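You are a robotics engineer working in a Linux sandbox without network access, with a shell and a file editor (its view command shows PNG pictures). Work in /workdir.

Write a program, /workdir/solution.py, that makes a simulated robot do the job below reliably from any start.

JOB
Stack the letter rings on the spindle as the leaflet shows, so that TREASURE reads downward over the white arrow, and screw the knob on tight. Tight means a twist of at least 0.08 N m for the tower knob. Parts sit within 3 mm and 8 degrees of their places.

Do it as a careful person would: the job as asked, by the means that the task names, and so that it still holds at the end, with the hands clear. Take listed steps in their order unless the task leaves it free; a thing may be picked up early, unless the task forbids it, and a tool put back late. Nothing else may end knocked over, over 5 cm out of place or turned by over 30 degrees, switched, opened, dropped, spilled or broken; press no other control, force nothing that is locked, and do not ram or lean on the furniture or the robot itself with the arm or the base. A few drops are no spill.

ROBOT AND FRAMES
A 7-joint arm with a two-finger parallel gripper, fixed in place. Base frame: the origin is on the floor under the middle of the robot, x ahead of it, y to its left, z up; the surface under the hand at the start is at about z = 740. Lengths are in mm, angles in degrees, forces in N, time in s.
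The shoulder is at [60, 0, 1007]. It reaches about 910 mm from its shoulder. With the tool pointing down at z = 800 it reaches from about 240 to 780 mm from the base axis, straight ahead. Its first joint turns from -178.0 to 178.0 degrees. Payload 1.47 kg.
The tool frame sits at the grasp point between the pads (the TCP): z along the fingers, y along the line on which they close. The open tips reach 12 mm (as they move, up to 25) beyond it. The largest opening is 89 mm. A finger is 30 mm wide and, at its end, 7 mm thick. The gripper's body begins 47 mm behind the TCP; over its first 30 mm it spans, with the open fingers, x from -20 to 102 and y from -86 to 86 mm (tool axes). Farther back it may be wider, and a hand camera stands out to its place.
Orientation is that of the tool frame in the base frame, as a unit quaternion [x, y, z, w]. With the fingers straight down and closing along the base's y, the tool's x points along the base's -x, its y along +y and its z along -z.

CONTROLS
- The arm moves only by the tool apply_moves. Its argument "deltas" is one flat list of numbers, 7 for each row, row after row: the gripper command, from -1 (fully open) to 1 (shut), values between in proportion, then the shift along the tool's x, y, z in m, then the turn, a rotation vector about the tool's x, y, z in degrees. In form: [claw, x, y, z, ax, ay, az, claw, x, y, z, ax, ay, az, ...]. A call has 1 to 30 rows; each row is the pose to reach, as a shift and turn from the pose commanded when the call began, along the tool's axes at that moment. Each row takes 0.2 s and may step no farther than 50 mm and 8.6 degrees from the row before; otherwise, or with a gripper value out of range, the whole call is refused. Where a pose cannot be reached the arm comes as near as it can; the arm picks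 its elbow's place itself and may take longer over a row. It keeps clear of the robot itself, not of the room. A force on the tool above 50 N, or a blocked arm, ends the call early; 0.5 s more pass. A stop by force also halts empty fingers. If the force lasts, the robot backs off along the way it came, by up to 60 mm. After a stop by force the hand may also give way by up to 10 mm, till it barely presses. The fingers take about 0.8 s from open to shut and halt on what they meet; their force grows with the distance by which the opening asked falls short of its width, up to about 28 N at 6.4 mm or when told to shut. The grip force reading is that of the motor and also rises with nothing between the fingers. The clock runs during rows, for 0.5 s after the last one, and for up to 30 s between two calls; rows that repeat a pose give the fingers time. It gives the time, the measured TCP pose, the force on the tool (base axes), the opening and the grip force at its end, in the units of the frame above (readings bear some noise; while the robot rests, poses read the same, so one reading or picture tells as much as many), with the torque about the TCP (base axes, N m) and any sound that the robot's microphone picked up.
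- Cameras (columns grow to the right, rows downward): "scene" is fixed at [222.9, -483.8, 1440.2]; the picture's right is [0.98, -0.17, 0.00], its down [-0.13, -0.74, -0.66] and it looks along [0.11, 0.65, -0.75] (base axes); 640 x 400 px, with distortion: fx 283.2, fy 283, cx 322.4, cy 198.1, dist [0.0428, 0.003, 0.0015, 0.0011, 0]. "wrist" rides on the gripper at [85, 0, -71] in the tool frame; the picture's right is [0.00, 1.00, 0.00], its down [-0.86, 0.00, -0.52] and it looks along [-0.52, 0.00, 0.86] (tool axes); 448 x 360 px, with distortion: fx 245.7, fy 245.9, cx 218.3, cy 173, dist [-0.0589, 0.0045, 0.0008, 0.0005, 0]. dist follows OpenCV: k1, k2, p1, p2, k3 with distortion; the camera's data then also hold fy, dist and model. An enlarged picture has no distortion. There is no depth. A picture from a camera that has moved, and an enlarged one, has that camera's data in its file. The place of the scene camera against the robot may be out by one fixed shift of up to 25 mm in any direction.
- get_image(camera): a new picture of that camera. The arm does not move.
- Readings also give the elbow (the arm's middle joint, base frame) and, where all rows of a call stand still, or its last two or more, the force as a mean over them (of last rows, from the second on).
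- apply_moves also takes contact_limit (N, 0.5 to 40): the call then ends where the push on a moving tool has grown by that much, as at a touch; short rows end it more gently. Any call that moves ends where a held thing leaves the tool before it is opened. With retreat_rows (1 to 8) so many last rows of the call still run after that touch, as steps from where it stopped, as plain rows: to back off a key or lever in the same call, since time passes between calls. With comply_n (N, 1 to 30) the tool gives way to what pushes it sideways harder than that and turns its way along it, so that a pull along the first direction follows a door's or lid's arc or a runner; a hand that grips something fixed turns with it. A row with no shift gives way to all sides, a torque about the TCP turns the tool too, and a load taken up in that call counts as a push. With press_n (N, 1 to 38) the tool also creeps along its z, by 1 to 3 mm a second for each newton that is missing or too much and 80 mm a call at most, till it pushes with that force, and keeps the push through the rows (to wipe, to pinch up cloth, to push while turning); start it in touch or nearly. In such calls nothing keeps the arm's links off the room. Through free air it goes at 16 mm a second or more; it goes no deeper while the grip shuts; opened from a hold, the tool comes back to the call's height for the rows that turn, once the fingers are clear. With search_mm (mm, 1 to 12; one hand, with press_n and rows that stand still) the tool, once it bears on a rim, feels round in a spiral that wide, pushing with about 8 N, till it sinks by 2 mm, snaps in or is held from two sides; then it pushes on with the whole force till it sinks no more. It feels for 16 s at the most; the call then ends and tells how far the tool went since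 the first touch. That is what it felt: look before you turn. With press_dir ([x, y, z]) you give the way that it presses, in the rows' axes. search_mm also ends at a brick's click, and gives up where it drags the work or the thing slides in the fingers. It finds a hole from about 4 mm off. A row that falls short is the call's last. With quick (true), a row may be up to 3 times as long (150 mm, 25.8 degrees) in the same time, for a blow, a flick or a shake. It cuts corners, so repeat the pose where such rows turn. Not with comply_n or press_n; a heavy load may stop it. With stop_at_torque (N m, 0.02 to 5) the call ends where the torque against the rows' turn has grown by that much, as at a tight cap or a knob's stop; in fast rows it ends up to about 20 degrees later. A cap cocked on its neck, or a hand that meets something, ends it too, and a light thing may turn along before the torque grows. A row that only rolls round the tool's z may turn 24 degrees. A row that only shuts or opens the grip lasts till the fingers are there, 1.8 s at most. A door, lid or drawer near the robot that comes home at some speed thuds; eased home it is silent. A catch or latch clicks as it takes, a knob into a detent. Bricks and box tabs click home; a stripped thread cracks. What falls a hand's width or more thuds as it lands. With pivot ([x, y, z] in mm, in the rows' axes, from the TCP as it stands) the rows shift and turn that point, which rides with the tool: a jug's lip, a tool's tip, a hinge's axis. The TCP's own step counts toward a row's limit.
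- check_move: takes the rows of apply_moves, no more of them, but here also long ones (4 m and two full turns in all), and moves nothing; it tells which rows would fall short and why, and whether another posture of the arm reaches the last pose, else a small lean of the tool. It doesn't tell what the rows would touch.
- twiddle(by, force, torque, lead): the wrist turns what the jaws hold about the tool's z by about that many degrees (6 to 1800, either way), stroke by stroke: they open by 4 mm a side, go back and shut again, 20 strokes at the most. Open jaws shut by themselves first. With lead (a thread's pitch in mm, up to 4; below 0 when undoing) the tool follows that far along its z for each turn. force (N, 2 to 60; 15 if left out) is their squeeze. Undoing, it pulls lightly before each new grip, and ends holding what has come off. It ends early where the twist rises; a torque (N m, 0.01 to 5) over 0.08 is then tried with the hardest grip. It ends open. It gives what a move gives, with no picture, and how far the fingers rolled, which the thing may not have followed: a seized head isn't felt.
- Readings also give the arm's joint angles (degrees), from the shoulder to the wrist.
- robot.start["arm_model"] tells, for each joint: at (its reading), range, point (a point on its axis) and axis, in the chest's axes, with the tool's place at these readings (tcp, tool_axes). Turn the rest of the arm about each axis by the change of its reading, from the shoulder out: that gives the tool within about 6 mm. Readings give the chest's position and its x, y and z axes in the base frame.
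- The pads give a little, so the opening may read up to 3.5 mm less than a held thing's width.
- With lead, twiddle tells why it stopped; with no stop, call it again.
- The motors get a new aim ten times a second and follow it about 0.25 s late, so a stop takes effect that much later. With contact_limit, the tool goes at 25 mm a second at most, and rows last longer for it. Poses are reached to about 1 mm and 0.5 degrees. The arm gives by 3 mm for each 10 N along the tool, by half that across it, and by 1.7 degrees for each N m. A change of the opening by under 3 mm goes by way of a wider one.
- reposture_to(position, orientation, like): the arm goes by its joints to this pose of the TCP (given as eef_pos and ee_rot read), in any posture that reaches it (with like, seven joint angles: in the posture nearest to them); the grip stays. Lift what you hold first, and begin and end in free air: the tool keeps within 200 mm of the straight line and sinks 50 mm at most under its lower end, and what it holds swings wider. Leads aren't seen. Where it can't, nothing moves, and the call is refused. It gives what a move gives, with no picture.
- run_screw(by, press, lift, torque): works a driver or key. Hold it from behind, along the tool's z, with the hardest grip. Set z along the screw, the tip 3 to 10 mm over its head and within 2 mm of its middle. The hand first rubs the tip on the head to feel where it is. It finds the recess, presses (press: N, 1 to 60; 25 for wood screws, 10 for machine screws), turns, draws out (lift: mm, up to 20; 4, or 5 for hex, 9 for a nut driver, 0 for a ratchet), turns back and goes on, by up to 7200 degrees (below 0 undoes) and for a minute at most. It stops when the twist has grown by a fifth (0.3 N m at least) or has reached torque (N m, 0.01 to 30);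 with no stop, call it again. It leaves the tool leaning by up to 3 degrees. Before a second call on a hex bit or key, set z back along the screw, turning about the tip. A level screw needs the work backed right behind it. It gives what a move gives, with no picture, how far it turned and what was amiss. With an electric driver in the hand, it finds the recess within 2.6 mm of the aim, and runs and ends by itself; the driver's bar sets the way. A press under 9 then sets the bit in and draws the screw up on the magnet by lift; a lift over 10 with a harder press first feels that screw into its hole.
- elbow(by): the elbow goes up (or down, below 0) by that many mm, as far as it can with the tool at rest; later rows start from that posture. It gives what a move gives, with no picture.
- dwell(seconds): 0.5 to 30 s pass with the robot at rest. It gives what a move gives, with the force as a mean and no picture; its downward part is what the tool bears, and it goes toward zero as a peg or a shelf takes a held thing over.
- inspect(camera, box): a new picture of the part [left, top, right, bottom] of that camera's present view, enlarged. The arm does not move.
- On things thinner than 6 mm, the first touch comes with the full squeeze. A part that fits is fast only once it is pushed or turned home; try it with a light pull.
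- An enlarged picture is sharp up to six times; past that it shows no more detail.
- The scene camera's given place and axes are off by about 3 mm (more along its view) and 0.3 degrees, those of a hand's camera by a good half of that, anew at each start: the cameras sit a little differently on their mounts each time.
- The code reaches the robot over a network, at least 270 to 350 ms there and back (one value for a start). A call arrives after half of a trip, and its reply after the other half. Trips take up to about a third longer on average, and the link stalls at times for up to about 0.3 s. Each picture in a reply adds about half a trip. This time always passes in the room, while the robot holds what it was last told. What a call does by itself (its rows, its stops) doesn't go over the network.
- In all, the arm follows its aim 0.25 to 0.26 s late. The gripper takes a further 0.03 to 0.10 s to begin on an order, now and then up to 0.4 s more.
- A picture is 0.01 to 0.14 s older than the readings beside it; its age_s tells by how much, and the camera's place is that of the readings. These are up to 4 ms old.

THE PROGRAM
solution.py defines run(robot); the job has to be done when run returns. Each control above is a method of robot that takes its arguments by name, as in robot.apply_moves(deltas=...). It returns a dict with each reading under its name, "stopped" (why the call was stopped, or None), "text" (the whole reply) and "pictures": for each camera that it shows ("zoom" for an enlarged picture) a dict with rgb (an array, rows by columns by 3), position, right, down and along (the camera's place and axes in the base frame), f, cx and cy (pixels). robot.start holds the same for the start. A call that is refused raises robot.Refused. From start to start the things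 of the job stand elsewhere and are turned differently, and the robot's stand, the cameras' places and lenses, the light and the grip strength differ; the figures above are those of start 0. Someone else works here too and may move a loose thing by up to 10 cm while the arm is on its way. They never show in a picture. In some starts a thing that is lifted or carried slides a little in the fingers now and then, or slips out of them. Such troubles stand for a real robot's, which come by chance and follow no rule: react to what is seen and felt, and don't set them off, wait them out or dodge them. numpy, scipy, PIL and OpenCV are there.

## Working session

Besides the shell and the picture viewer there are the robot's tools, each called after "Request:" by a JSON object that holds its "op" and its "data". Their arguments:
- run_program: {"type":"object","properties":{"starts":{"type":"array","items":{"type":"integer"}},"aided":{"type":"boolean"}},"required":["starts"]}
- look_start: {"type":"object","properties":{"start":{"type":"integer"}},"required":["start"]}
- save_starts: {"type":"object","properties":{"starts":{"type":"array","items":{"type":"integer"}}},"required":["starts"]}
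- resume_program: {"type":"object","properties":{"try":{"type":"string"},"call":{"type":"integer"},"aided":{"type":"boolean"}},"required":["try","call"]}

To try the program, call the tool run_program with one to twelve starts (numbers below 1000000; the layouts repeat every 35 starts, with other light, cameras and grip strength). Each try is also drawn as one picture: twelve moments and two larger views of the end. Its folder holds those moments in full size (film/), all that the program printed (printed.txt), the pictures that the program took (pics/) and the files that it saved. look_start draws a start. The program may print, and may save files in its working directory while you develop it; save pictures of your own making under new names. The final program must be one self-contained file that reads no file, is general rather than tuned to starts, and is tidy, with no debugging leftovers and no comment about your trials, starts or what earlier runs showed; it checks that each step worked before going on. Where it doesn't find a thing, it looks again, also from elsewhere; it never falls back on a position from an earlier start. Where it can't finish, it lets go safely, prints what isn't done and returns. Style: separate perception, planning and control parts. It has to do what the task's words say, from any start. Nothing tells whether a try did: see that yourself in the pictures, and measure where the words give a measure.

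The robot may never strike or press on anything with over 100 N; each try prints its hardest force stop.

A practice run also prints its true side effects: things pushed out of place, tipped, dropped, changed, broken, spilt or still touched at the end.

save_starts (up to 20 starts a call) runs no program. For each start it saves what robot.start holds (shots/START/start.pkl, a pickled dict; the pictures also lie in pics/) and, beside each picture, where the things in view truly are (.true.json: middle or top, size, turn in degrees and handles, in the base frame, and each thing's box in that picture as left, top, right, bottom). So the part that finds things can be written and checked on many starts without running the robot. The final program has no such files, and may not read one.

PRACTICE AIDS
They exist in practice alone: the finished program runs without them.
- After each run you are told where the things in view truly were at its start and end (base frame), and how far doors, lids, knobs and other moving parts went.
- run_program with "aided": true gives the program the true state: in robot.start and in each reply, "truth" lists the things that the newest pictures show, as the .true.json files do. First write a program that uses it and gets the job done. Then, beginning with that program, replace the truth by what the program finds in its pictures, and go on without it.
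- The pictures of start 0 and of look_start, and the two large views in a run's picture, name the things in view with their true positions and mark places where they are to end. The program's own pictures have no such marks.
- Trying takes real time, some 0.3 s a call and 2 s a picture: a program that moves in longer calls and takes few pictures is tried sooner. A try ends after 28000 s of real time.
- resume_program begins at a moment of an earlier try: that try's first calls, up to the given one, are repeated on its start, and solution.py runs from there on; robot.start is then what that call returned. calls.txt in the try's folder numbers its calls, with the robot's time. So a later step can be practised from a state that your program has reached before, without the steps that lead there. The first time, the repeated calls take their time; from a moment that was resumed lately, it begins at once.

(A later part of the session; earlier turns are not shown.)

```bash
cd /workdir; ls; ls runs | tail -30; wc -l src/*; cat build.sh exp.sh lg.sh
```

```text
build.sh
dev
exp.sh
lg.sh
pics
runs
shots
solution.py
src
start0
004_start0
005_start0
006_start0
007_start0
008_start0
009_start0
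010_start0
012_start12
013_start1
013_start15
013_start17
013_start19
013_start26
013_start30
013_start8
013_start9
014_start0
015_start0
016_start0
017_start0
018_start0
018_start15
018_start9
019_start1
019_start15
019_start19
019_start26
019_start9
  151 src/1_things.py
  395 src/2_perception.py
  334 src/3_planning.py
  151 src/4_control.py
  439 src/5_job.py
   67 src/9_debug.py
 1537 total
#!/bin/bash
cd /workdir
if [ "$1" = final ]; then cat src/[1-5]_*.py > solution.py; else cat src/[1-5]_*.py src/9_debug.py > solution.py; fi
python -c "compile(open('solution.py').read(),'s','exec')"
#!/bin/bash
cd /workdir; cat src/[1-5]_*.py src/9_debug.py dev/exp.py > solution.py; python -c "compile(open('solution.py').read(),'s','exec')"
#!/bin/bash
# compact event log of a try
grep -E "PRINT|STOP|SOUND|SEARCH|REFUSED|CHECK|None|False|choose${2:+|$2}" runs/$1/log.txt | grep -v "stack_ring\|read_leaflet" | sed 's/ t0.0//g; s/stopped in row//; s/the force on the tool changed by as much as was ask[e]*/F/; s/PRINT Setback while trying to/!!/; s/ w[0-9]*\]/]/; s/  */ /g' | cut -c1-${W:-135}
```

```bash
cd /workdir; cat src/1_things.py src/2_perception.py
```

```text
"""Stack the letter rings of the code tower as its leaflet shows and screw the knob on tight.

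Lengths are in mm, angles in degrees, forces in N and torques in N m. Poses are in the robot's base frame.
The parts of this file: the things of the job, geometry, perception, planning, control, and the job itself.
"""
import functools
import itertools
from dataclasses import dataclass, field, replace

import cv2
import numpy as np
from scipy.ndimage import gaussian_filter1d, maximum_filter
from scipy.optimize import least_squares, linear_sum_assignment, minimize
from scipy.spatial.transform import Rotation

# =====================================================================================================================
# The things of the job
# =====================================================================================================================

WORD = "TREASURE"
KNOB, BASE, LEAFLET = "knob", "base", "leaflet"
TABLE_Z = 740.0

# A ring's frame lies at its middle, with x toward the first of its letters.
# Each ring: its colour, its letters (counter-clockwise from above), and whether they are light (1) or dark (-1).
RINGS = {
    "purple": ((135, 80, 185), "EUWGDHRAMNV", 1),
    "orange": ((250, 140, 60), "RKFHUVMGYDW", -1),
    "teal": ((60, 165, 160), "UAFHBTRVSGY", 1),
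    "red": ((210, 65, 60), "SHANFLTYPMC", 1),
    "green": ((85, 160, 70), "AUJKNECWVGR", 1),
    "pink": ((255, 165, 205), "EBYHSMNJKFP", -1),
    "yellow": ((245, 210, 60), "RKPAEFVNMUD", -1),
    "blue": ((65, 105, 200), "TLSEHDANKCB", 1),
}
RING_RADIUS, RING_HEIGHT = 24.0, 13.0
RING_FLATS = np.arange(15.0, 360.0, 30.0)  # headings, in the ring's frame, at which the jaws lie flat on its rim
LETTER_RADIUS, LETTER_PITCH = 17.65, 360.0 / 11

# The strokes of the printed letters, as x y pairs in tenths of a millimetre (y runs down the letter).
FONT = {
    "A": "-24 31 0 -40 25 30; -14 10 14 10",
    "B": "-21 28 -21 -29 10 -29 21 -19 14 -3 26 15 13 29 -21 28; -20 -2 3 -2",
    "C": "24 -19 11 -30 -8 -29 -23 -13 -22 14 -6 28 11 29 25 17",
    "D": "-21 29 -21 -30 6 -29 23 -15 24 9 14 24 -19 32",
    "E": "22 -29 -18 -29 -18 29 24 28; -18 0 18 0",
    "F": "20 -29 -16 -30 -15 28; -15 3 19 3",
    "G": "22 -20 8 -30 -10 -29 -25 -15 -26 8 -19 22 3 32 25 20 26 4 9 3",
    "H": "-21 -33 -21 29; 22 -33 22 29; -21 -1 22 -2",
    "J": "0 -29 14 -32 14 19 1 31 -12 25 -17 19",
    "K": "-21 -30 -21 29; 22 -31 -19 7; -3 -4 25 31",
    "L": "-15 -34 -15 28 22 28",
    "M": "-27 27 -27 -28 -20 -27 0 26 23 -32 28 -28 28 27",
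    "N": "-22 27 -22 -28 -19 -32 16 26 23 27 22 -29",
    "P": "-18 28 -18 -30 10 -30 23 -19 22 -5 12 3 -17 5",
    "R": "-21 32 -21 -29 11 -29 23 -20 23 -8 11 3 -21 2; 7 3 25 31",
    "S": "20 -22 8 -31 -8 -31 -19 -19 -16 -7 21 4 24 18 11 29 -7 29 -20 20",
    "T": "-22 -28 24 -29; 1 -28 2 33",
    "U": "-22 -33 -21 17 -8 29 7 29 22 17 22 -33",
    "V": "-23 -32 1 36 25 -33",
    "W": "-37 -32 -19 39 1 -37 21 39 39 -33",
    "Y": "-23 -35 1 5 24 -35; 1 2 1 29",
}

# The knob's frame lies at its middle.
KNOB_RADIUS, KNOB_HEIGHT = 15.0, 18.0
THREAD_LEAD = 1.25

# The base's frame lies at the foot of the spindle, with x toward the arrow. Heights are above that.
BASE_HALF, BASE_HEIGHT = 53.0, 25.0
BASE_RGB = (135, 85, 60)
SPINDLE_RADIUS, SHAFT_TOP, SPINDLE_TOP = 6.0, 103.0, 117.0

# The leaflet's frame lies at the middle of its lower edge, with x to its back.
# Places on it are given as (to the right, up from the table).
LEAFLET_HALF, LEAFLET_HEIGHT, LEAFLET_SLOPE = 210.0, 270.0, 0.51
LEAFLET_BARS = [(-106.0, 50.0 + 22.0 * i) for i in range(len(WORD))]


def size_of(name):
    """The radius and the height of a ring or of the knob."""
    return (KNOB_RADIUS, KNOB_HEIGHT) if name == KNOB else (RING_RADIUS, RING_HEIGHT)


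# =====================================================================================================================
# Geometry
# =====================================================================================================================

UP = np.array([0.0, 0.0, 1.0])


def wrap(angle, period=360.0):
    return (angle + period / 2) % period - period / 2


def toward(heading):
    """Level unit vectors for these headings."""
    angle = np.radians(heading)
    return np.stack([np.cos(angle), np.sin(angle), np.zeros_like(angle)], axis=-1)


def heading_of(vector):
    return float(np.degrees(np.arctan2(vector[1], vector[0])))


def turn(rotation_vector):
    return Rotation.from_rotvec(np.array(rotation_vector, float), degrees=True).as_matrix()


def level_distance(a, b):
    return float(np.hypot(a[0] - b[0], a[1] - b[1]))


class Pose:
    """A frame: its origin p and its axes R. Calling it maps points out of that frame."""

    def __init__(self, p, R=None):
        self.p = np.array(p, float)
        self.R = np.eye(3) if R is None else np.array(R, float)

    @classmethod
    def level(cls, p, heading=0.0):
        return cls(p, turn(heading * UP))

    def __call__(self, points):
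        return np.asarray(points, float) @ self.R.T + self.p

    def __mul__(self, other):
        return Pose(self(other.p), self.R @ other.R)

    def inverse(self):
        return Pose(-self.p @ self.R, self.R.T)

    def moved(self, shift, rotation_vector=(0, 0, 0)):
        """This frame, shifted and turned about its own origin along the outer axes."""
        return Pose(self.p + shift, turn(rotation_vector) @ self.R)

    def step_to(self, other):
        """The shift and the rotation vector that lead to the other frame, along this frame's axes."""
        step = self.inverse() * other
        return step.p, Rotation.from_matrix(step.R).as_rotvec(degrees=True)

    @property
    def heading(self):
        return heading_of(self.R[:, 0])

    @property
    def tilt(self):
        return float(np.degrees(np.arccos(np.clip(self.R[2, 2], -1, 1))))


# =====================================================================================================================
# Perception
# =====================================================================================================================

NO_CORRECTION = np.zeros(6)


class View:
    """A picture with its camera. mount corrects the camera's given pose: a shift and a turn along its own axes."""

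    def __init__(self, picture, mount=NO_CORRECTION):
        self.picture = picture
        self.rgb = np.asarray(picture["rgb"], np.float32)
        axes = np.column_stack([picture["right"], picture["down"], picture["along"]])
        self.camera = Pose(picture["position"], axes) * Pose(mount[:3], turn(mount[3:]))
        self.focal = np.array([picture["f"], picture.get("fy") or picture["f"]])
        self.centre = np.array([picture["cx"], picture["cy"]])
        self.distortion = np.zeros(5) if picture.get("dist") is None else np.asarray(picture["dist"], float)
        self.size = np.array(self.rgb.shape[1::-1])

    def grey(self):
        return self.rgb.mean(axis=2)

    def shade(self):
        """The logarithm of each pixel's colour against that of the table, which fills most of a picture."""
        logs = np.log(self.rgb + 12)
        bright = self.grey >= 0.6 * np.percentile(self.grey, 90)
        return logs - np.median(logs[bright], axis=0)

    def tint(self):
        return self.shade - self.shade.mean(axis=2, keepdims=True)

    def project(self, points):
        local = self.camera.inverse()(points)
        depth = np.maximum(local[..., 2], 1e-3)
        x, y = np.clip(local[..., 0] / depth, -2, 2), np.clip(local[..., 1] / depth, -2, 2)
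        k1, k2, p1, p2, k3 = self.distortion
        r2 = x * x + y * y
        gain = 1 + r2 * (k1 + r2 * (k2 + r2 * k3))
        bent = [x * gain + 2 * p1 * x * y + p2 * (r2 + 2 * x * x), y * gain + 2 * p2 * x * y + p1 * (r2 + 2 * y * y)]
        return np.stack(bent, axis=-1) * self.focal + self.centre

    def at_height(self, pixels, z):
        """Where the rays through these pixels reach the height z."""
        ideal = cv2.undistortPoints(((pixels - self.centre) / self.focal)[:, None], np.eye(3), self.distortion)[:, 0]
        rays = np.column_stack([ideal, np.ones(len(ideal))]) @ self.camera.R.T
        return self.camera.p + rays * ((z - self.camera.p[2]) / np.minimum(rays[:, 2:], -1e-3))

    def shows(self, points, border=0):
        pixels = self.project(points)
        return np.all((pixels >= border) & (pixels <= self.size - 1 - border), axis=-1)

    def sample(self, image, points):
        """The values of an image of this view at a two-dimensional array of points."""
        pixels = self.project(points).astype(np.float32)
        return cv2.remap(image, pixels[..., 0], pixels[..., 1], cv2.INTER_LINEAR, borderMode=cv2.BORDER_REPLICATE)

    def box_round(self, point, radius):
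        """The part of the picture to enlarge for a ball round this point."""
        depth = max(self.camera.inverse()(point)[2], radius)
        half = self.size / 2 * np.clip(radius * self.focal[0] / depth / (self.size[1] / 2), 1 / 6, 1)
        middle = np.clip(self.project(point), half, self.size - half)
        return [int(round(v)) for v in (*(middle - half), *(middle + half))]


def grid(half_x, half_y, step):
    """A level grid of points round the origin; rows run along y and columns along x."""
    nx, ny = int(round(half_x / step)), int(round(half_y / step))
    x, y = np.meshgrid(np.arange(-nx, nx + 1) * step, np.arange(-ny, ny + 1) * step)
    return np.stack([x, y, np.zeros_like(x)], axis=-1)


def hue_of(rgb):
    logs = np.log(np.array(rgb, float) + 12)
    return (logs - logs.mean()) / np.linalg.norm(logs - logs.mean())


# ---- Where things may lie --------------------------------------------------------------------------------------------

MAP_STEP = 2.5


def band_mean(image, inner, outer):
    """For each cell of a table map, the mean over the cells that lie between these distances from it."""
    distance = np.linalg.norm(grid(outer, outer, MAP_STEP), axis=-1)
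    kernel = ((distance >= inner) & (distance <= outer)).astype(np.float32)
    return cv2.filter2D(image, -1, kernel / kernel.sum())


def likely_places(view, names):
    """For each named thing, the points of the table that look like it, as (score, point) with the best first."""
    points = grid(650, 1000, MAP_STEP) + [350, 0, TABLE_Z + RING_HEIGHT]
    seen = view.shows(points, border=3)
    tint, dark = view.sample(view.tint, points), -view.sample(view.shade, points).mean(axis=2)
    colourful = np.linalg.norm(tint, axis=2)
    unlike_table = np.minimum(colourful / 0.2 + np.maximum(dark - 0.3, 0) / 0.4, 1)

    def coloured_as(rgb, spread):
        along = tint @ hue_of(rgb).astype(np.float32)
        return np.minimum(colourful / 0.14, 1) * (along > colourful * np.cos(np.radians(spread)))

    found = {}
    for name in names:
        if name == KNOB:
            black = np.clip((dark - 0.25) / 0.3, 0, 1) * (colourful < 0.2)
            score = band_mean(black, 0, 13) - band_mean(unlike_table, 24, 32)
        elif name == BASE:
            brown = coloured_as(BASE_RGB, 35) * (dark > 0.1)
            score = band_mean(brown, 26, 52) - band_mean(brown, 80, 100)
        else:
            score = band_mean(coloured_as(RINGS[name][0], 32), 8, 22) - band_mean(unlike_table, 31, 39)
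        score = np.where(seen, score, 0)
        peaks = (score > 0.3) & (score == maximum_filter(score, 41 if name == BASE else 17))
        found[name] = sorted(zip(score[peaks], points[peaks]), key=lambda place: -place[0])[:3]
    return found


def middle_of_work(view):
    """Roughly the middle of the scattered rings, or None."""
    best = [places[0][1] for places in likely_places(view, RINGS).values() if places]
    return np.median(best, axis=0) if len(best) >= 3 else None


# ---- Rings -----------------------------------------------------------------------------------------------------------

FACE_STEP, CELL_STEP = 2 / 3, 0.2
LETTER_FRAMES = [Pose.level(toward(k * LETTER_PITCH) * LETTER_RADIUS + UP * RING_HEIGHT / 2, k * LETTER_PITCH)
                 * Pose([0, 0, 0], [[0, 1, 0], [1, 0, 0], [0, 0, -1]]) for k in range(11)]
LETTER_POINTS = np.array([frame.p for frame in LETTER_FRAMES])

# How far a fit may leave its first guess: x, y, z, and the turns about these axes.
LYING = np.array([20, 20, 0.01, 0.01, 0.01, 20])
LOOSE = np.array([20, 20, 20, 10, 10, 20])


def ink(letter, points, softness):
    """How much of a letter's print lies at these points of its own frame, from 0 to 1."""
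    xy = points[..., :2]
    distance = np.full(xy.shape[:-1], np.inf)
    for stroke in FONT[letter].split(";"):
        corners = np.array(stroke.split(), float).reshape(-1, 2) / 10
        for a, b in zip(corners, corners[1:]):
            along = np.clip((xy - a) @ (b - a) / ((b - a) @ (b - a)), 0, 1)
            distance = np.minimum(distance, np.linalg.norm(xy - a - along[..., None] * (b - a), axis=-1))
    inside = np.minimum(0.66 - distance, 3.36 - np.abs(xy[..., 1]))
    return np.clip(inside / softness + 0.5, 0, 1).astype(np.float32)


@functools.cache
def letter_template(letter):
    return ink(letter, grid(4.6 if letter == "W" else 3.8, 4.2, CELL_STEP), 0.5)


@functools.cache
def face_template(name):
    """The print on a ring's face, with a mean of zero over the lettered band, and the mask of that band."""
    _, letters, lightness = RINGS[name]
    points = grid(22, 22, FACE_STEP)
    face = sum(ink(letter, frame.inverse()(points), 1.2) for letter, frame in zip(letters, LETTER_FRAMES))
    band = (np.abs(np.linalg.norm(points, axis=-1) - LETTER_RADIUS) < 4).astype(np.float32)
    face = lightness * band * (face - face[band > 0].mean())
    return face / np.linalg.norm(face), band


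def match_face(view, name, guess, reach, spin):
    """The pose within reach (mm) and spin (degrees) of the guess at which the ring's print fits best."""
    face, band = face_template(name)
    points = grid(22 + reach, 22 + reach, FACE_STEP) + UP * RING_HEIGHT / 2
    patch = view.sample(view.grey, guess(points))
    patch = cv2.GaussianBlur(patch, (0, 0), 0.6) - cv2.GaussianBlur(patch, (0, 0), 3)
    patch /= np.sqrt(cv2.GaussianBlur(patch * patch, (0, 0), 4) + 9)
    energy = np.sqrt(np.maximum(cv2.matchTemplate(patch * patch, band, cv2.TM_CCORR), 1))
    half = len(face) // 2
    matches = []
    for angle in np.arange(-spin, spin + 1, 3.0):
        turned = cv2.warpAffine(face, cv2.getRotationMatrix2D((half, half), -angle, 1), face.shape)
        _, score, _, (column, row) = cv2.minMaxLoc(cv2.matchTemplate(patch, turned, cv2.TM_CCORR) / energy)
        matches.append((score, angle, column, row))
    _, angle, column, row = max(matches)
    return guess * Pose.level(points[row + half, column + half] * [1, 1, 0], angle)


def summit(scores):
    """The best score of a square table, and its offset in cells from the table's middle, finer than a cell."""
    _, best, _, (column, row) = cv2.minMaxLoc(scores)
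    if not (0 < row < len(scores) - 1 and 0 < column < len(scores) - 1):
        return 0.0, np.zeros(2)
    sides = np.array([scores[row, [column - 1, column + 1]], scores[[row - 1, row + 1], column]])
    fraction = (sides[:, 1] - sides[:, 0]) / (2 * (2 * best - sides.sum(axis=1)) + 1e-9)
    return best, np.array([column, row]) + fraction - len(scores) // 2


def find_letters(view, name, pose):
    """The letters that show close to where this pose puts them: their points on the ring and their pixels."""
    _, letters, lightness = RINGS[name]
    points, pixels = [], []
    for letter, frame in zip(letters, LETTER_FRAMES):
        template = letter_template(letter)
        half = np.array(template.shape[::-1]) // 2 * CELL_STEP + 1.6
        cell = view.sample(view.grey, (pose * frame)(grid(*half, CELL_STEP)))
        score, offset = summit(lightness * cv2.matchTemplate(cell, template, cv2.TM_CCOEFF_NORMED))
        if score > 0.7:
            points.append(frame.p)
            pixels.append(view.project((pose * frame)([*offset * CELL_STEP, 0])))
    return np.array(points), np.array(pixels)


def read_ring(view, name, guess, freedom=LYING, reach=10.0, spin=180.0):
    """The pose of the named ring near the guess, by its letters; None if they aren't seen there."""
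    first = pose = match_face(view, name, guess, reach, spin)
    for _ in range(3):
        points, pixels = find_letters(view, name, pose)
        if len(points) < 4:
            return None

        def misfit(change):
            errors = view.project(first.moved(change[:3], change[3:])(points)) - pixels
            return np.r_[errors.ravel() / 0.3, change / freedom]

        change = least_squares(misfit, np.zeros(6), loss="soft_l1").x
        pose = first.moved(change[:3], change[3:])
    return pose if len(points) >= 7 else None


def calibrate_mount(name, sightings):
    """The hand camera's correction and the ring's pose, from (view, pose) sightings of one ring from several sides.

    None if the sightings don't agree."""
    first = sightings[0][1]
    letters = [(view.picture, *find_letters(view, name, pose)) for view, pose in sightings]
    expected = np.array([2.5, 2.5, 2.5, 0.2, 0.2, 0.2, 20, 20, 1, 20])

    def ring(values):
        return first.moved(values[6:9], values[9] * UP)

    def errors(values):
        return np.concatenate([(View(picture, values[:6]).project(ring(values)(points)) - pixels).ravel()
                               for picture, points, pixels in letters])

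    values = least_squares(lambda v: np.r_[errors(v) / 1.0, v / expected], np.zeros(10)).x
    return (values[:6], ring(values)) if np.sqrt(np.mean(errors(values) ** 2)) < 1.2 else None


# ---- Knob and base ---------------------------------------------------------------------------------------------------

def fit_outline(view, pose, outline, reaches, turns):
    """Slide a level pose, and turn it if it turns, till its outline lies on edges that are darker inside.

    outline(pose) gives points and their outward directions. Also tells which points found their edge."""
    image = np.log(view.grey + 12)
    for reach in reaches:
        points, outward = outline(pose)
        offsets = np.arange(-reach - 1.5, reach + 1.51, 0.1)
        lines = view.sample(image, points[:, None] + outward[:, None] * offsets[:, None])
        slopes = gaussian_filter1d(lines, 4, axis=1, order=1)[:, 15:-15] * 10
        found = offsets[15:-15][slopes.argmax(axis=1)]
        clear = (slopes.max(axis=1) > 0.08) & view.shows(points, border=2)
        lever = np.radians(np.cross(points - pose.p, outward)[:, 2]) * turns
        effect = np.column_stack([outward[:, :2], lever])
        change = np.zeros(3)
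        for loss in ("soft_l1", "cauchy"):
            change = least_squares(lambda c: np.r_[(effect @ c - found)[clear], 0.02 * c], change,
                                   loss=loss, f_scale=0.3).x
        pose = pose.moved([*change[:2], 0], change[2] * UP)
    return pose, clear & (np.abs(effect @ change - found) < 0.7)


def read_knob(view, guess, reach=8.0, headings=np.arange(0.0, 360.0, 5.0)):
    """The pose of an upright knob near the guess and at its height, by its outline on these sides; or None."""
    outward = toward(headings)

    def outline(pose):
        rim = pose.p + outward * KNOB_RADIUS
        faces_camera = np.sum((view.camera.p - rim) * outward, axis=1) > 0
        return rim + np.where(faces_camera, -0.5, 0.5)[:, None] * UP * KNOB_HEIGHT, outward

    pose, fits = fit_outline(view, Pose.level(guess.p), outline, (reach, 3, 1.5), turns=False)
    top = view.sample(view.rgb, pose.p + grid(9, 9, 1.0) + UP * KNOB_HEIGHT / 2)
    logs = np.log(np.median(top, axis=(0, 1)) + 12)
    return pose if fits.mean() > 0.6 and np.ptp(logs) < 0.4 else None


def arrow_contrast(view, pose, stacked):
    """How much brighter than the wood beside it the place of the base's arrow is; zero behind the tower."""
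    along = np.arange(39.0, 49.0)
    eye = pose.inverse()(view.camera.p)
    sight = np.linspace([along.mean(), 0, 0], eye, 100)
    radius = np.select([sight[:, 2] < stacked * RING_HEIGHT, sight[:, 2] < SPINDLE_TOP], [RING_RADIUS, SPINDLE_RADIUS + 3])
    if np.any(np.hypot(sight[:, 0], sight[:, 1]) < radius):
        return 0.0
    points = np.stack(np.broadcast_arrays(along, np.array([[-11], [-1.5], [1.5], [11]]), 0), axis=-1)
    logs = np.log(view.sample(view.rgb, pose(points)).min(axis=2) + 12)
    return float(np.median(logs[1:3].max(axis=0) - logs[[0, 3]].max(axis=0)))


def match_square(view, guess, reach):
    """The pose within reach of the guess at which a square of the base's size best covers something brown."""
    step = 2.0
    points = grid(76 + reach, 76 + reach, step)
    logs = np.log(view.sample(view.rgb, guess(points)) + 12)
    brown = logs @ hue_of(BASE_RGB).astype(np.float32)
    brown = np.clip((brown - np.percentile(brown, 30)) / 0.15, 0, 1).astype(np.float32)
    cells = grid(76, 76, step)
    half = len(cells) // 2
    matches = []
    for angle in np.arange(-45.0, 45.0, 3.0):
        extent = np.abs(cells @ turn(angle * UP)).max(axis=-1)
        kernel = np.where(extent < BASE_HALF, extent > 30, -1.0 * (extent < BASE_HALF + 16)).astype(np.float32)
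        _, score, _, (column, row) = cv2.minMaxLoc(cv2.matchTemplate(brown, kernel, cv2.TM_CCORR))
        matches.append((score, angle, column, row))
    _, angle, column, row = max(matches)
    return guess * Pose.level(points[row + half, column + half], angle)


def read_base(view, guess, stacked, reach=0.0):
    """The base's pose by the edges of its top, or None. Without a reach the guess has to be right to a few mm.

    Where the arrow is hidden, the heading is the one nearest to the guess. Also tells whether the arrow showed."""
    pose = match_square(view, guess, reach) if reach else guess
    outward = np.repeat(toward(np.arange(4) * 90.0), 24, axis=0)
    rim = outward * BASE_HALF + np.cross(UP, outward) * np.tile(np.linspace(-48, 48, 24), 4)[:, None] - UP
    stands_out = outward @ pose.inverse()(view.camera.p) < BASE_HALF

    def outline(pose):
        return pose(rim[stands_out]), outward[stands_out] @ pose.R.T

    pose, fits = fit_outline(view, pose, outline, (7, 3, 1.5), turns=True)
    if np.min(np.abs(outward[stands_out][fits, :2]).sum(axis=0)) < 12:
        return None, False
    choices = [pose * Pose.level([0, 0, 0], quarter * 90) for quarter in range(4)]
    contrasts = [arrow_contrast(view, choice, stacked) for choice in choices]
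    if contrasts[0] < 0.3 and max(contrasts) > 0.45:
        return choices[int(np.argmax(contrasts))], True
    return pose, contrasts[0] >= 0.3


# ---- Leaflet ---------------------------------------------------------------------------------------------------------

def on_leaflet(places):
    right, up = np.array(places, float).T
    return np.column_stack([LEAFLET_SLOPE * up, -right, up])


def behind_leaflet(leaflet, eye, point):
    """Whether the line of sight to this point ends on the leaflet or well beyond its edge."""
    back, side, up = leaflet.inverse()(np.linspace(point, eye, 60)).T
    return back[0] > 80 or bool(np.any((back > LEAFLET_SLOPE * up) & (np.abs(side) < LEAFLET_HALF)
                                       & (up < LEAFLET_HEIGHT)))


def read_leaflet(view):
    """The leaflet's pose and the colours of its rings from the bottom up; None if it isn't wholly in view."""
    rows = [up for _, up in LEAFLET_BARS]
    printed = on_leaflet([(right, up) for right in (-143, -124, -88, -69) for up in rows]
                         + [(right, 24) for right in (-184, -160, -135, -80, -55, -32)]
                         + [(right, up) for right in (85, 160) for up in (18, 40, 64, 87)])
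    blank = on_leaflet([(right, up) for right in (-160, -52, 10) for up in rows]
                       + [(right, 3) for right in (-170, -110, -50, 90, 150)] + [(-140, 224), (-72, 224)]
                       + [(right, up) for right in (67, 178) for up in (20, 52, 85)] + [(90, 104), (155, 104)])
    points = np.vstack([printed, blank])
    weights = np.r_[np.full(len(printed), 1 / len(printed)), np.full(len(blank), -1 / len(blank))]
    colourful = np.minimum(np.linalg.norm(view.tint, axis=2) / 0.25, 1)
    smooth = cv2.GaussianBlur(colourful, (0, 0), 1.5)

    def scores(origins, heading):
        placed = origins[:, None] + points @ turn(heading * UP).T
        return (view.sample(smooth, placed) * view.shows(placed)) @ weights

    anchor = on_leaflet([(-124, rows[2])])[0]
    pixels = np.argwhere(smooth[::3, ::3] > 0.9)[:, ::-1] * 3.0
    if not len(pixels):
        return None
    anchors = view.at_height(pixels, TABLE_Z + anchor[2])
    trials = []
    for heading in heading_of(view.camera.R[:, 2]) + np.arange(-80, 81, 4):
        origins = anchors - turn(heading * UP) @ anchor
        values = scores(origins, heading)
        trials.append((values.max(), *origins[values.argmax(), :2], heading))
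    first = np.array(max(trials)[1:])
    fit = minimize(lambda v: -scores(np.array([[v[0], v[1], TABLE_Z]]), v[2])[0], first, method="Nelder-Mead",
                   options={"initial_simplex": first + np.vstack([np.zeros(3), np.diag([5, 5, 2])])})
    pose = Pose.level([*fit.x[:2], TABLE_Z], fit.x[2])
    bars = np.array([pose(on_leaflet([(right + side, up) for side in (-36, -28, -20, 20, 28, 36)]))
                     for right, up in LEAFLET_BARS])
    if -fit.fun < 0.65 or not view.shows(bars, border=2).all():
        return None
    tints = np.median(view.sample(view.tint, bars), axis=1)
    likeness = tints / np.linalg.norm(tints, axis=1, keepdims=True) @ np.array([hue_of(r[0]) for r in RINGS.values()]).T
    slots, colours = linear_sum_assignment(-likeness)
    return (pose, [list(RINGS)[c] for c in colours]) if likeness[slots, colours].min() > 0.85 else None
```

```bash
cd /workdir; cat src/3_planning.py src/4_control.py
```

```text
# =====================================================================================================================
# Planning
# =====================================================================================================================

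SHOULDER = np.array([60.0, 0.0, 1007.0])
WRIST_BACK, WRIST_ASIDE = 247.0, 76.0  # the wrist's centre, from the TCP
STRETCH_RANGE = (215.0, 645.0)  # from the shoulder to the wrist's centre
SWIVEL_LIMIT = 160.0

# With this lean the spindle passes between the gripper's body and its camera, so a ring can be lowered all the way.
LEAN = 40.0
LEANS = (LEAN, 30.0, 20.0, 0.0)
UPRIGHT_DEPTH = 62.0  # how far below the spindle's top a hand with less lean can hold a ring's middle
LEAN_RANGE = (-30.0, 60.0)  # beyond these the camera or the gripper's body comes too near the table
TRAVEL_Z = TABLE_Z + BASE_HEIGHT + SPINDLE_TOP + 25
SURVEY_Z = TABLE_Z + 320
WIDE_OPEN = 88.9


@dataclass
class Scene:
    """What is known of the things. A thing that is held, stacked or lost is not among the loose ones."""

    loose: dict = field(default_factory=dict)
    base: Pose = None
    leaflet: Pose = None
    order: list = field(default_factory=list)
    stacked: int = 0
    vacated: list = field(default_factory=list)

    def has(self, name):
        return {BASE: self.base, LEAFLET: self.leaflet}.get(name, self.loose.get(name)) is not None

    def seat(self, name):
        """Where this ring is to end: at its level on the spindle, with its letter of the word over the arrow."""
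        level = self.order.index(name)
        letter = RINGS[name][1].index(WORD[-1 - level])
        return self.base * Pose.level(UP * RING_HEIGHT * (level + 0.5), -letter * LETTER_PITCH)

    def on_spindle(self, pose):
        return level_distance(pose.p, self.base.p) < 6

    def lies_well(self, name):
        """Whether this loose thing is face up, on the table or on the spindle."""
        pose = self.loose[name]
        return pose.tilt < 8 and (pose.p[2] < TABLE_Z + size_of(name)[1] / 2 + 4 or self.on_spindle(pose))

    def room_for(self, name):
        """Free places on the table, the handiest first: where things have lain, and halfway between things."""
        others = [pose.p for other, pose in self.loose.items() if other != name]
        known = [*others, self.loose[name].p, *self.vacated]
        places = []
        for place in ((a + b) / 2 for a, b in itertools.combinations_with_replacement(known, 2)):
            room = min([level_distance(place, self.base.p) - 50, *(level_distance(place, p) for p in others)])
            if room > 70:
                places.append((abs(level_distance(place, SHOULDER) - 460) / 2 - min(room, 130), place))
        return [place for place, in best_first(places)]


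def bearing(point):
    return heading_of(np.asarray(point) - SHOULDER)


def round_shoulder(radius, heading, z):
    return SHOULDER * [1, 1, 0] + toward(heading) * radius + UP * z


@dataclass(frozen=True)
class Stance:
    """A pose of the hand, given by the point at which it holds a thing.

    swivel is the heading of the camera's side against the direction away from the shoulder, and
    lean is how far the fingers point to that side instead of straight down."""

    point: np.ndarray
    swivel: float = 0.0
    lean: float = 0.0

    @classmethod
    def facing(cls, point, heading, lean):
        return cls(np.array(point, float), wrap(heading - bearing(point)), lean)

    @classmethod
    def of(cls, tool, swivel_near):
        heading = heading_of(np.cross(UP, tool.R[:, 1]))
        lean = float(np.degrees(np.arctan2(tool.R[2, 0], -tool.R[2, 2])))
        point = tool(cls.grip_offset(lean))
        return cls(point, swivel_near + wrap(heading - bearing(point) - swivel_near), lean)

    @staticmethod
    def grip_offset(lean):
        return np.array([-11 * np.clip(lean / 20, -1, 1), 0, 18.5 + abs(lean) / LEAN])

    @property
    def heading(self):
        return bearing(self.point) + self.swivel

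    @property
    def tool(self):
        axes = turn(self.heading * UP) @ turn([0, -self.lean, 0]) @ np.diag([1.0, -1.0, -1.0])
        return Pose(self.point - axes @ self.grip_offset(self.lean), axes)

    def at_height(self, z):
        return replace(self, point=np.array([*self.point[:2], z]))

    def holding_at(self, offset, name):
        """This stance, shifted to hold its point at that place of the tool's frame, with the fingers above the table.

        Also tells by how much the fingers had to be raised."""
        point = self.point + self.tool.R @ (self.grip_offset(self.lean) - offset)
        tips = Stance.facing(point, self.heading, self.lean).tool(hand_points(2 * size_of(name)[0]))[:, 2].min()
        raised = max(0.0, TABLE_Z + 1.2 - tips)
        return Stance.facing(point + UP * raised, self.heading, self.lean), raised

    def way_to(self, other, step=35.0, angle_step=7.0):
        """The stances on the way to another one, along an arc round the shoulder."""
        ends = np.array([[level_distance(s.point, SHOULDER), bearing(s.point), s.point[2], s.swivel, s.lean]
                         for s in (self, other)])
        radius, sweep, rise, swivel, lean = ends[1] - ends[0]
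        length = np.linalg.norm([radius, np.radians(sweep) * ends[:, 0].max(), rise])
        count = int(np.ceil(max(length / step, np.hypot(sweep + swivel, lean) / angle_step, 1)))
        return [Stance(round_shoulder(*v[:3]), *v[3:]) for v in np.linspace(*ends, count + 1)[1:]]


def ways_through(stances, **steps):
    return [s for a, b in zip(stances, stances[1:]) for s in a.way_to(b, **steps)]


def open_width(name):
    return 50.0 if name == KNOB else 64.0


@functools.cache
def hand_points(opening):
    """Points that fill the hand and the wrist, in the tool's frame."""
    gap = opening / 2
    tip = np.interp(opening, [30, 48, 64, 89], [24.6, 22.9, 19.9, 12.0])
    halves = [((-15, 15), (gap, gap + 8), (tip - 20, tip), 5), ((-15, 15), (gap, gap + 20), (-20, tip - 20), 10),
              ((-20, 20), (0, 84), (-80, -22), 10), ((-38, 38), (0, 52), (-150, -47), 12),
              ((-56, -32), (0, 17), (-121, -85), 12), ((72, 107), (0, 22), (-100, -66), 10),
              ((35, 85), (0, 8), (-130, -85), 10), ((-60, 60), (0, 60), (-310, -150), 30)]
    points = np.vstack([np.stack(np.meshgrid(*[np.linspace(a, b, int(np.ceil((b - a) / step)) + 1) for a, b in spans]),
                                 axis=-1).reshape(-1, 3) for *spans, step in halves])
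    return np.vstack([points, points * [1, -1, 1]])


def stretch(tool):
    """The distance from the shoulder to the wrist's centre that this tool pose needs."""
    span = (tool([0, 0, -WRIST_BACK]) - SHOULDER) @ tool.R
    return float(np.hypot(span[2], np.hypot(span[0], span[1]) - WRIST_ASIDE))


class Planner:
    """Chooses grips and ways that are in the arm's reach and clear of the things in the scene."""

    def __init__(self, scene):
        self.scene = scene
        self.tried = []

    def clearance(self, tool, opening, target):
        """The room to spare round the hand, leaving out the target: a loose thing, or the base with its spindle."""
        scene, points = self.scene, tool(hand_points(opening))

        def from_cylinder(axis, radius, top):
            return np.maximum(np.hypot(*(points[:, :2] - axis[:2]).T) - radius, points[:, 2] - top).min()

        rooms = [from_cylinder(pose.p, size_of(name)[0], 2 * pose.p[2] - TABLE_Z) - 2
                 for name, pose in scene.loose.items() if name != target and pose.p[2] < TABLE_Z + 2 * BASE_HEIGHT]
        if scene.base is not None and target != BASE:
            local, foot = scene.base.inverse()(points), scene.base.p
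            rooms += [np.maximum(np.abs(local[:, :2]).max(axis=1) - BASE_HALF, local[:, 2]).min() - 3,
                      from_cylinder(foot, RING_RADIUS, foot[2] + scene.stacked * RING_HEIGHT) - 7,
                      from_cylinder(foot, SPINDLE_RADIUS, foot[2] + SPINDLE_TOP) - 9]
        if scene.leaflet is not None:
            back, side, up = scene.leaflet.inverse()(points).T
            front = (LEAFLET_SLOPE * up - back) / np.hypot(1, LEAFLET_SLOPE)
            beside = np.minimum(np.abs(side) - LEAFLET_HALF, front + 80)
            rooms.append(np.max([front, beside, up - LEAFLET_HEIGHT], axis=0).min() - 10)
        return min(rooms, default=np.inf)

    def cost(self, stances, opening=WIDE_OPEN, target=None):
        """How awkward the worst of these stances is; infinite where one is out of reach or touches something."""
        worst = 0.0
        for stance in stances:
            tool = stance.tool
            reach = stretch(tool)
            spare = min(reach - STRETCH_RANGE[0], STRETCH_RANGE[1] - reach)
            if spare < 0 or abs(stance.swivel) > SWIVEL_LIMIT:
                return np.inf
            room = self.clearance(tool, opening, target)
            if room < 0:
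                return np.inf
            worst = max(worst, 3 * np.exp(-spare / 20) + 4 * np.exp(-room / 5) + (stance.swivel / 130) ** 4)
        return worst

    def column_cost(self, stance, name):
        """The cost of coming straight down to this stance from the height of travel."""
        at_spindle = self.scene.on_spindle(Pose(stance.point))
        heights = np.linspace(stance.point[2], TRAVEL_Z, 2 if at_spindle else 12)
        return self.cost(map(stance.at_height, heights), open_width(name), BASE if at_spindle else name)

    def grip_cost(self, grip, name):
        failures = sum(level_distance(s.point, grip.point) < 15 and abs(s.swivel - grip.swivel) < 20 for s in self.tried)
        return self.column_cost(grip, name) + 8 * failures

    def route(self, start, goal, opening=WIDE_OPEN):
        """The corners of a free way between two stances at or above the height of travel, or None."""
        bearings = (bearing(start.point) + bearing(goal.point)) / 2
        hubs = [Stance(round_shoulder(500, bearings, z), (start.swivel + goal.swivel) / 2, 20.0)
                for z in (TRAVEL_Z, SURVEY_Z)]
        for corners in ([start, goal], *([start, hub, goal] for hub in hubs)):
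            way = [replace(s, swivel=np.clip(s.swivel, -SWIVEL_LIMIT, SWIVEL_LIMIT))
                   for s in ways_through(corners, step=50, angle_step=15)]
            if self.cost(way, opening) < np.inf:
                return corners[1:]
        return None

    def grips(self, name, leans):
        """The ways to take hold of a loose thing, as (cost, stance)."""
        thing = self.scene.loose[name]
        headings = np.arange(0.0, 360.0, 15.0) if name == KNOB else thing.heading + RING_FLATS
        for lean in leans:
            for heading in headings:
                grip = Stance.facing(thing.p, heading, lean)
                cost = self.grip_cost(grip, name)
                if cost < np.inf:
                    yield cost, grip

    def ring_moves(self, name):
        """(grip, release) stances that take a ring to its seat, the best first; then those to a handier place.

        Where no grip allows the whole turn, the release comes as near as it can and leaves the rest to a new grip."""
        ring, seat = self.scene.loose[name], self.scene.seat(name)
        deep = seat.p[2] < self.scene.base.p[2] + SPINDLE_TOP - UPRIGHT_DEPTH
        release_cost = functools.cache(lambda swivel, lean: self.column_cost(Stance(seat.p, swivel, lean), name))
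        moves = []
        for grip_cost, grip in self.grips(name, (LEAN,) if deep else LEANS):
            exact = Stance.facing(seat.p, grip.heading + seat.heading - ring.heading, grip.lean).swivel
            for swivel in (exact, *np.arange(-150.0, 151.0, 15.0)):
                left = 0 if swivel == exact else 4 + abs(wrap(swivel - exact)) / 30
                cost = grip_cost + release_cost(swivel, grip.lean) + left + abs(swivel - grip.swivel) / 400
                moves.append((cost, grip, Stance(seat.p, swivel, grip.lean)))
        yield from best_first(moves)[:30]
        if not self.scene.on_spindle(ring):
            yield from self.moves_aside(name)

    def knob_moves(self):
        """(grip, release) stances that take the knob to the spindle with an upright hand, or to a handier place."""
        top = Stance(self.scene.base([0, 0, SPINDLE_TOP + KNOB_HEIGHT / 2]))
        yield from best_first([(cost, grip, top) for cost, grip in self.grips(KNOB, (0.0,))])
        yield from self.moves_aside(KNOB)

    def moves_aside(self, name):
        return self.moves_to_table(name, [(cost, grip, 0.0) for cost, grip in self.grips(name, LEANS)], False)

    def righting_moves(self, name):
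        """(grip, release) stances that lay a fallen thing face up; one that is face down is first stood on its edge."""
        thing, (least, most) = self.scene.loose[name], LEAN_RANGE
        face, on_edge = thing.R[:, 2], thing.tilt > 105
        grips = []
        for heading in heading_of(face) + np.arange(0.0, 360.0, 30.0):
            slant = np.degrees(np.arctan2(face @ toward(heading), face[2]))
            tips = [np.clip(tip, -90, 90) for tip in wrap(slant - np.array([90, -90] if on_edge else [0])) if abs(tip) < 106]
            if abs(face @ toward(heading + 90)) > 0.1:
                continue
            for tip, share, along in itertools.product(tips, (0, 0.5, 1), (-11, -6, 0, 6, 10)):
                lean = np.interp(share, [0, 1], [max(least, least - tip), min(most, most - tip)])
                grip, raised = Stance.facing(thing.p, heading, lean).holding_at([along, 0, 20.5], name)
                if raised < 2.5 and (abs(tip) < 80 or share == 0):
                    grips.append((self.grip_cost(grip, name) + raised / 2 + abs(along) / 30, grip, tip))
        return self.moves_to_table(name, grips, on_edge)

    def moves_to_table(self, name, grips, on_edge):
        """(grip, release) stances that set a thing down at a handy place, from (cost, grip, change of lean) choices."""
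        middle, (radius, height) = self.scene.loose[name].p, size_of(name)
        z = TABLE_Z + (radius if on_edge else height / 2)
        places = [np.array([*place[:2], z]) for place in self.scene.room_for(name)[:4]]

        def release_of(grip, tip, place, swivel):
            return Stance(place, swivel, grip.lean + tip).holding_at(grip.tool.inverse()(middle), name)

        choices = sorted(((cost + release_of(grip, tip, z * UP, 0.0)[1] / 2, grip, tip) for cost, grip, tip in grips),
                         key=lambda choice: choice[0])
        moves = []
        for cost, grip, tip in choices[:6]:
            for (rank, place), swivel in itertools.product(enumerate(places), (-90.0, -45.0, 0.0, 45.0, 90.0)):
                release, _ = release_of(grip, tip, place, swivel)
                regrip = self.column_cost(Stance(place, swivel, grip.lean), name) if on_edge else 0.0
                moves.append((cost + self.column_cost(release, name) + regrip + rank / 5, grip, release))
        return best_first(moves)[:30]

    def base_view(self, release):
        """A stance near this release from which the base shows beyond what the hand holds."""
        for share in (1.0, 0.6, 0.3, 0.0):
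            heading = bearing(release.point) + share * release.swivel
            stance = Stance.facing(release.point - toward(heading) * (25 + 1.5 * release.lean), heading, release.lean)
            if self.cost([stance.at_height(TRAVEL_Z)]) < np.inf:
                break
        return stance.at_height(TRAVEL_Z)

    def views_of(self, point, swivel_now=0.0):
        """Stances that show this point from close above, the easiest first."""
        stances = [Stance(np.array([*point[:2], TRAVEL_Z]), swivel, lean)
                   for lean in (LEAN, 25.0, 0.0) for swivel in (swivel_now, 0.0, -45.0, 45.0, -90.0, 90.0)]
        return [s for s, in best_first([(self.cost([s]) + (LEAN - s.lean) / 20 + abs(s.swivel - swivel_now) / 90, s)
                                        for s in stances])]

    def calibration_views(self, point):
        """Stances that show this point from different sides, heights and leans."""
        stances = [Stance(np.array([*point[:2], z]), swivel, lean) for z, swivel, lean in (
            (TRAVEL_Z, -85, LEAN), (SURVEY_Z, -50, 20), (TRAVEL_Z, 0, 0), (SURVEY_Z, 50, 20), (TRAVEL_Z, 85, LEAN))]
        return [s for s in stances if self.cost([s]) < np.inf]

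    def views_round(self, point):
        """Stances that show this point aslant: from the left, from the front and from the right."""
        frame = Pose.level([*point[:2], TRAVEL_Z], bearing(point))
        sides = [[Stance.facing(frame([ahead, left, 0]), frame.heading, lean) for lean in leans]
                 for ahead, left, leans in ((-70, 140, (LEAN, 25.0)), (-160, 0, (50.0, 35.0)), (-70, -140, (LEAN, 25.0)))]
        return [free[0] for free in ([s for s in side if self.cost([s]) < np.inf] for side in sides) if free]

    def survey_views(self, middle):
        """Stances that show the table round this point: first the usual part of it, then farther afield."""
        views = ((480, 0, 60), (480, -18, 38), (480, 18, 38), (420, 0, 20), (520, 0, 68), (580, -35, 45), (580, 35, 45),
                 (420, 40, 25), (420, -40, 25), (500, -65, 45), (500, 65, 45), (520, 25, 68), (520, -25, 68))
        stances = [Stance(round_shoulder(radius, bearing(middle) + sweep, SURVEY_Z), 0.0, lean)
                   for radius, sweep, lean in views]
        return [s for s in stances if self.cost([s]) < np.inf]


def best_first(options):
    """The options of finite cost, sorted and without their cost."""
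    return [option[1:] for option in sorted(options, key=lambda option: option[0]) if option[0] < np.inf]


# =====================================================================================================================
# Control
# =====================================================================================================================

class Setback(Exception):
    """A step didn't work, and is to be tried again after a new look."""


class Unfinished(Exception):
    """The job can't be completed."""


class Arm:
    """Moves the hand through stances, and keeps its latest readings."""

    ROWS_A_CALL = 22

    def __init__(self, robot):
        self.robot = robot
        self.reading = robot.start
        self.aim = self.tool
        self.swivel = Stance.of(self.aim, -self.reading["joint angles"][-1]).swivel
        self.width = WIDE_OPEN

    @property
    def tool(self):
        return Pose(self.reading["eef_pos"], Rotation.from_quat(self.reading["ee_rot"]).as_matrix())

    @property
    def stance(self):
        return Stance.of(self.aim, self.swivel)

    @property
    def opening(self):
        return self.reading["opening"]

    def rows(self, steps):
        claw = 1 - 2 * self.width / WIDE_OPEN
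        return [float(value) for shift, angles in steps for value in (claw, *np.divide(shift, 1000), *angles)]

    def send(self, steps, end, **options):
        """One call of rows that leads to the stance end. Tells why it was stopped, if it was."""
        self.reading = self.robot.apply_moves(deltas=self.rows(steps), **options)
        stopped = self.reading["stopped"]
        if not stopped and self.misses(end):
            self.reading = self.robot.dwell(seconds=1.0)
            stopped = "the arm fell short of its aim" if self.misses(end) else None
        self.aim = self.tool if stopped else end.tool
        self.swivel = Stance.of(self.aim, self.swivel if stopped else end.swivel).swivel
        return stopped

    def misses(self, stance):
        shift, angles = self.tool.step_to(stance.tool)
        return np.linalg.norm(shift) > 6 or np.linalg.norm(angles) > 3

    def rest(self):
        """Let the arm settle, and go on from where it really is."""
        self.reading = self.robot.dwell(seconds=0.5)
        self.aim = self.tool

    def follow(self, stances, rest=2, **options):
        for first in range(0, len(stances), self.ROWS_A_CALL):
            part = stances[first:first + self.ROWS_A_CALL]
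            part += part[-1:] * (rest if part[-1] is stances[-1] else 1)
            stopped = self.send([self.aim.step_to(s.tool) for s in part], part[-1], **options)
            if stopped:
                return stopped
        return None

    def move(self, *corners, **steps):
        """Move through free air."""
        stopped = self.follow(ways_through([self.stance, *corners], **steps))
        if stopped:
            raise Setback(stopped)

    def feel_to(self, stance, force):
        """Move slowly till the stance is reached or something pushes back. Tells whether something did."""
        stopped = self.follow(self.stance.way_to(stance, step=8), rest=1, contact_limit=force)
        if stopped and "force" not in stopped:
            raise Setback(stopped)
        return bool(stopped)

    def press_down(self, force, **options):
        """Creep straight down for a few seconds, pushing no harder than this."""
        down = [float(value) for value in -UP @ self.aim.R]
        self.reading = self.robot.apply_moves(deltas=self.rows([(np.zeros(3), np.zeros(3))] * 5), press_n=force,
                                              press_dir=down, **options)
        self.aim = self.tool

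    def grip(self, width):
        self.width = width
        self.follow([self.stance])

    def roll(self, angle, step, lead=0.0, **options):
        """Turn the upright hand clockwise, following a thread. Tells how far it turned and why it was stopped."""
        start = self.stance
        angles = np.linspace(0, angle, int(np.ceil(abs(angle) / step)) + 1)
        end = Stance(start.point - UP * lead * angle / 360, start.swivel - angle)
        stopped = self.send([([0, 0, lead * a / 360], [0, 0, a]) for a in angles], end, **options)
        return start.swivel - self.swivel, stopped

    def wrench(self, readings):
        """The mean upward force on the tool and the mean torque about the vertical, at rest."""
        values = []
        for _ in range(readings):
            self.reading = self.robot.dwell(seconds=0.5)
            values.append((self.reading["contact_force"][2], self.reading["moment"][2]))
        return np.mean(values, axis=0)

    @property
    def twisted(self):
        """Whether the elbow or the forearm has wandered far round, as they do over many moves."""
        joints = self.reading["joint angles"]
        return abs(joints[2]) > 60 or abs(joints[4]) > 100

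    def untwist(self):
        """Bring the elbow back over the arm. The hand may swing out on the way."""
        plain = [bearing(self.aim.p), 0.0, 0.0, 90.0, 0.0, 60.0, -self.swivel]
        self.reading = self.robot.reposture_to(position=self.reading["eef_pos"], orientation=self.reading["ee_rot"],
                                               like=plain)
        self.rest()

    def lift_elbow(self):
        self.reading = self.robot.elbow(by=300)

    def can_reach(self, corners):
        """Whether the arm's own joints allow the way through these stances."""
        way = ways_through([self.stance, *corners], step=250, angle_step=45)
        try:
            answer = self.robot.check_move(deltas=self.rows([self.aim.step_to(s.tool) for s in way]))
        except self.robot.Refused:
            return False
        return "fall short" not in answer["text"]


class Eye:
    """The hand's camera."""

    def __init__(self, robot):
        self.robot = robot
        self.mount = NO_CORRECTION

    def view(self):
        return View(self.robot.get_image(camera="wrist")["pictures"]["wrist"], self.mount)

    def close_up(self, view, point, radius):
        """An enlarged picture of what lies round this point of the present view."""
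        reply = self.robot.inspect(camera="wrist", box=view.box_round(point, radius))
        return View(reply["pictures"]["zoom"], self.mount)
```

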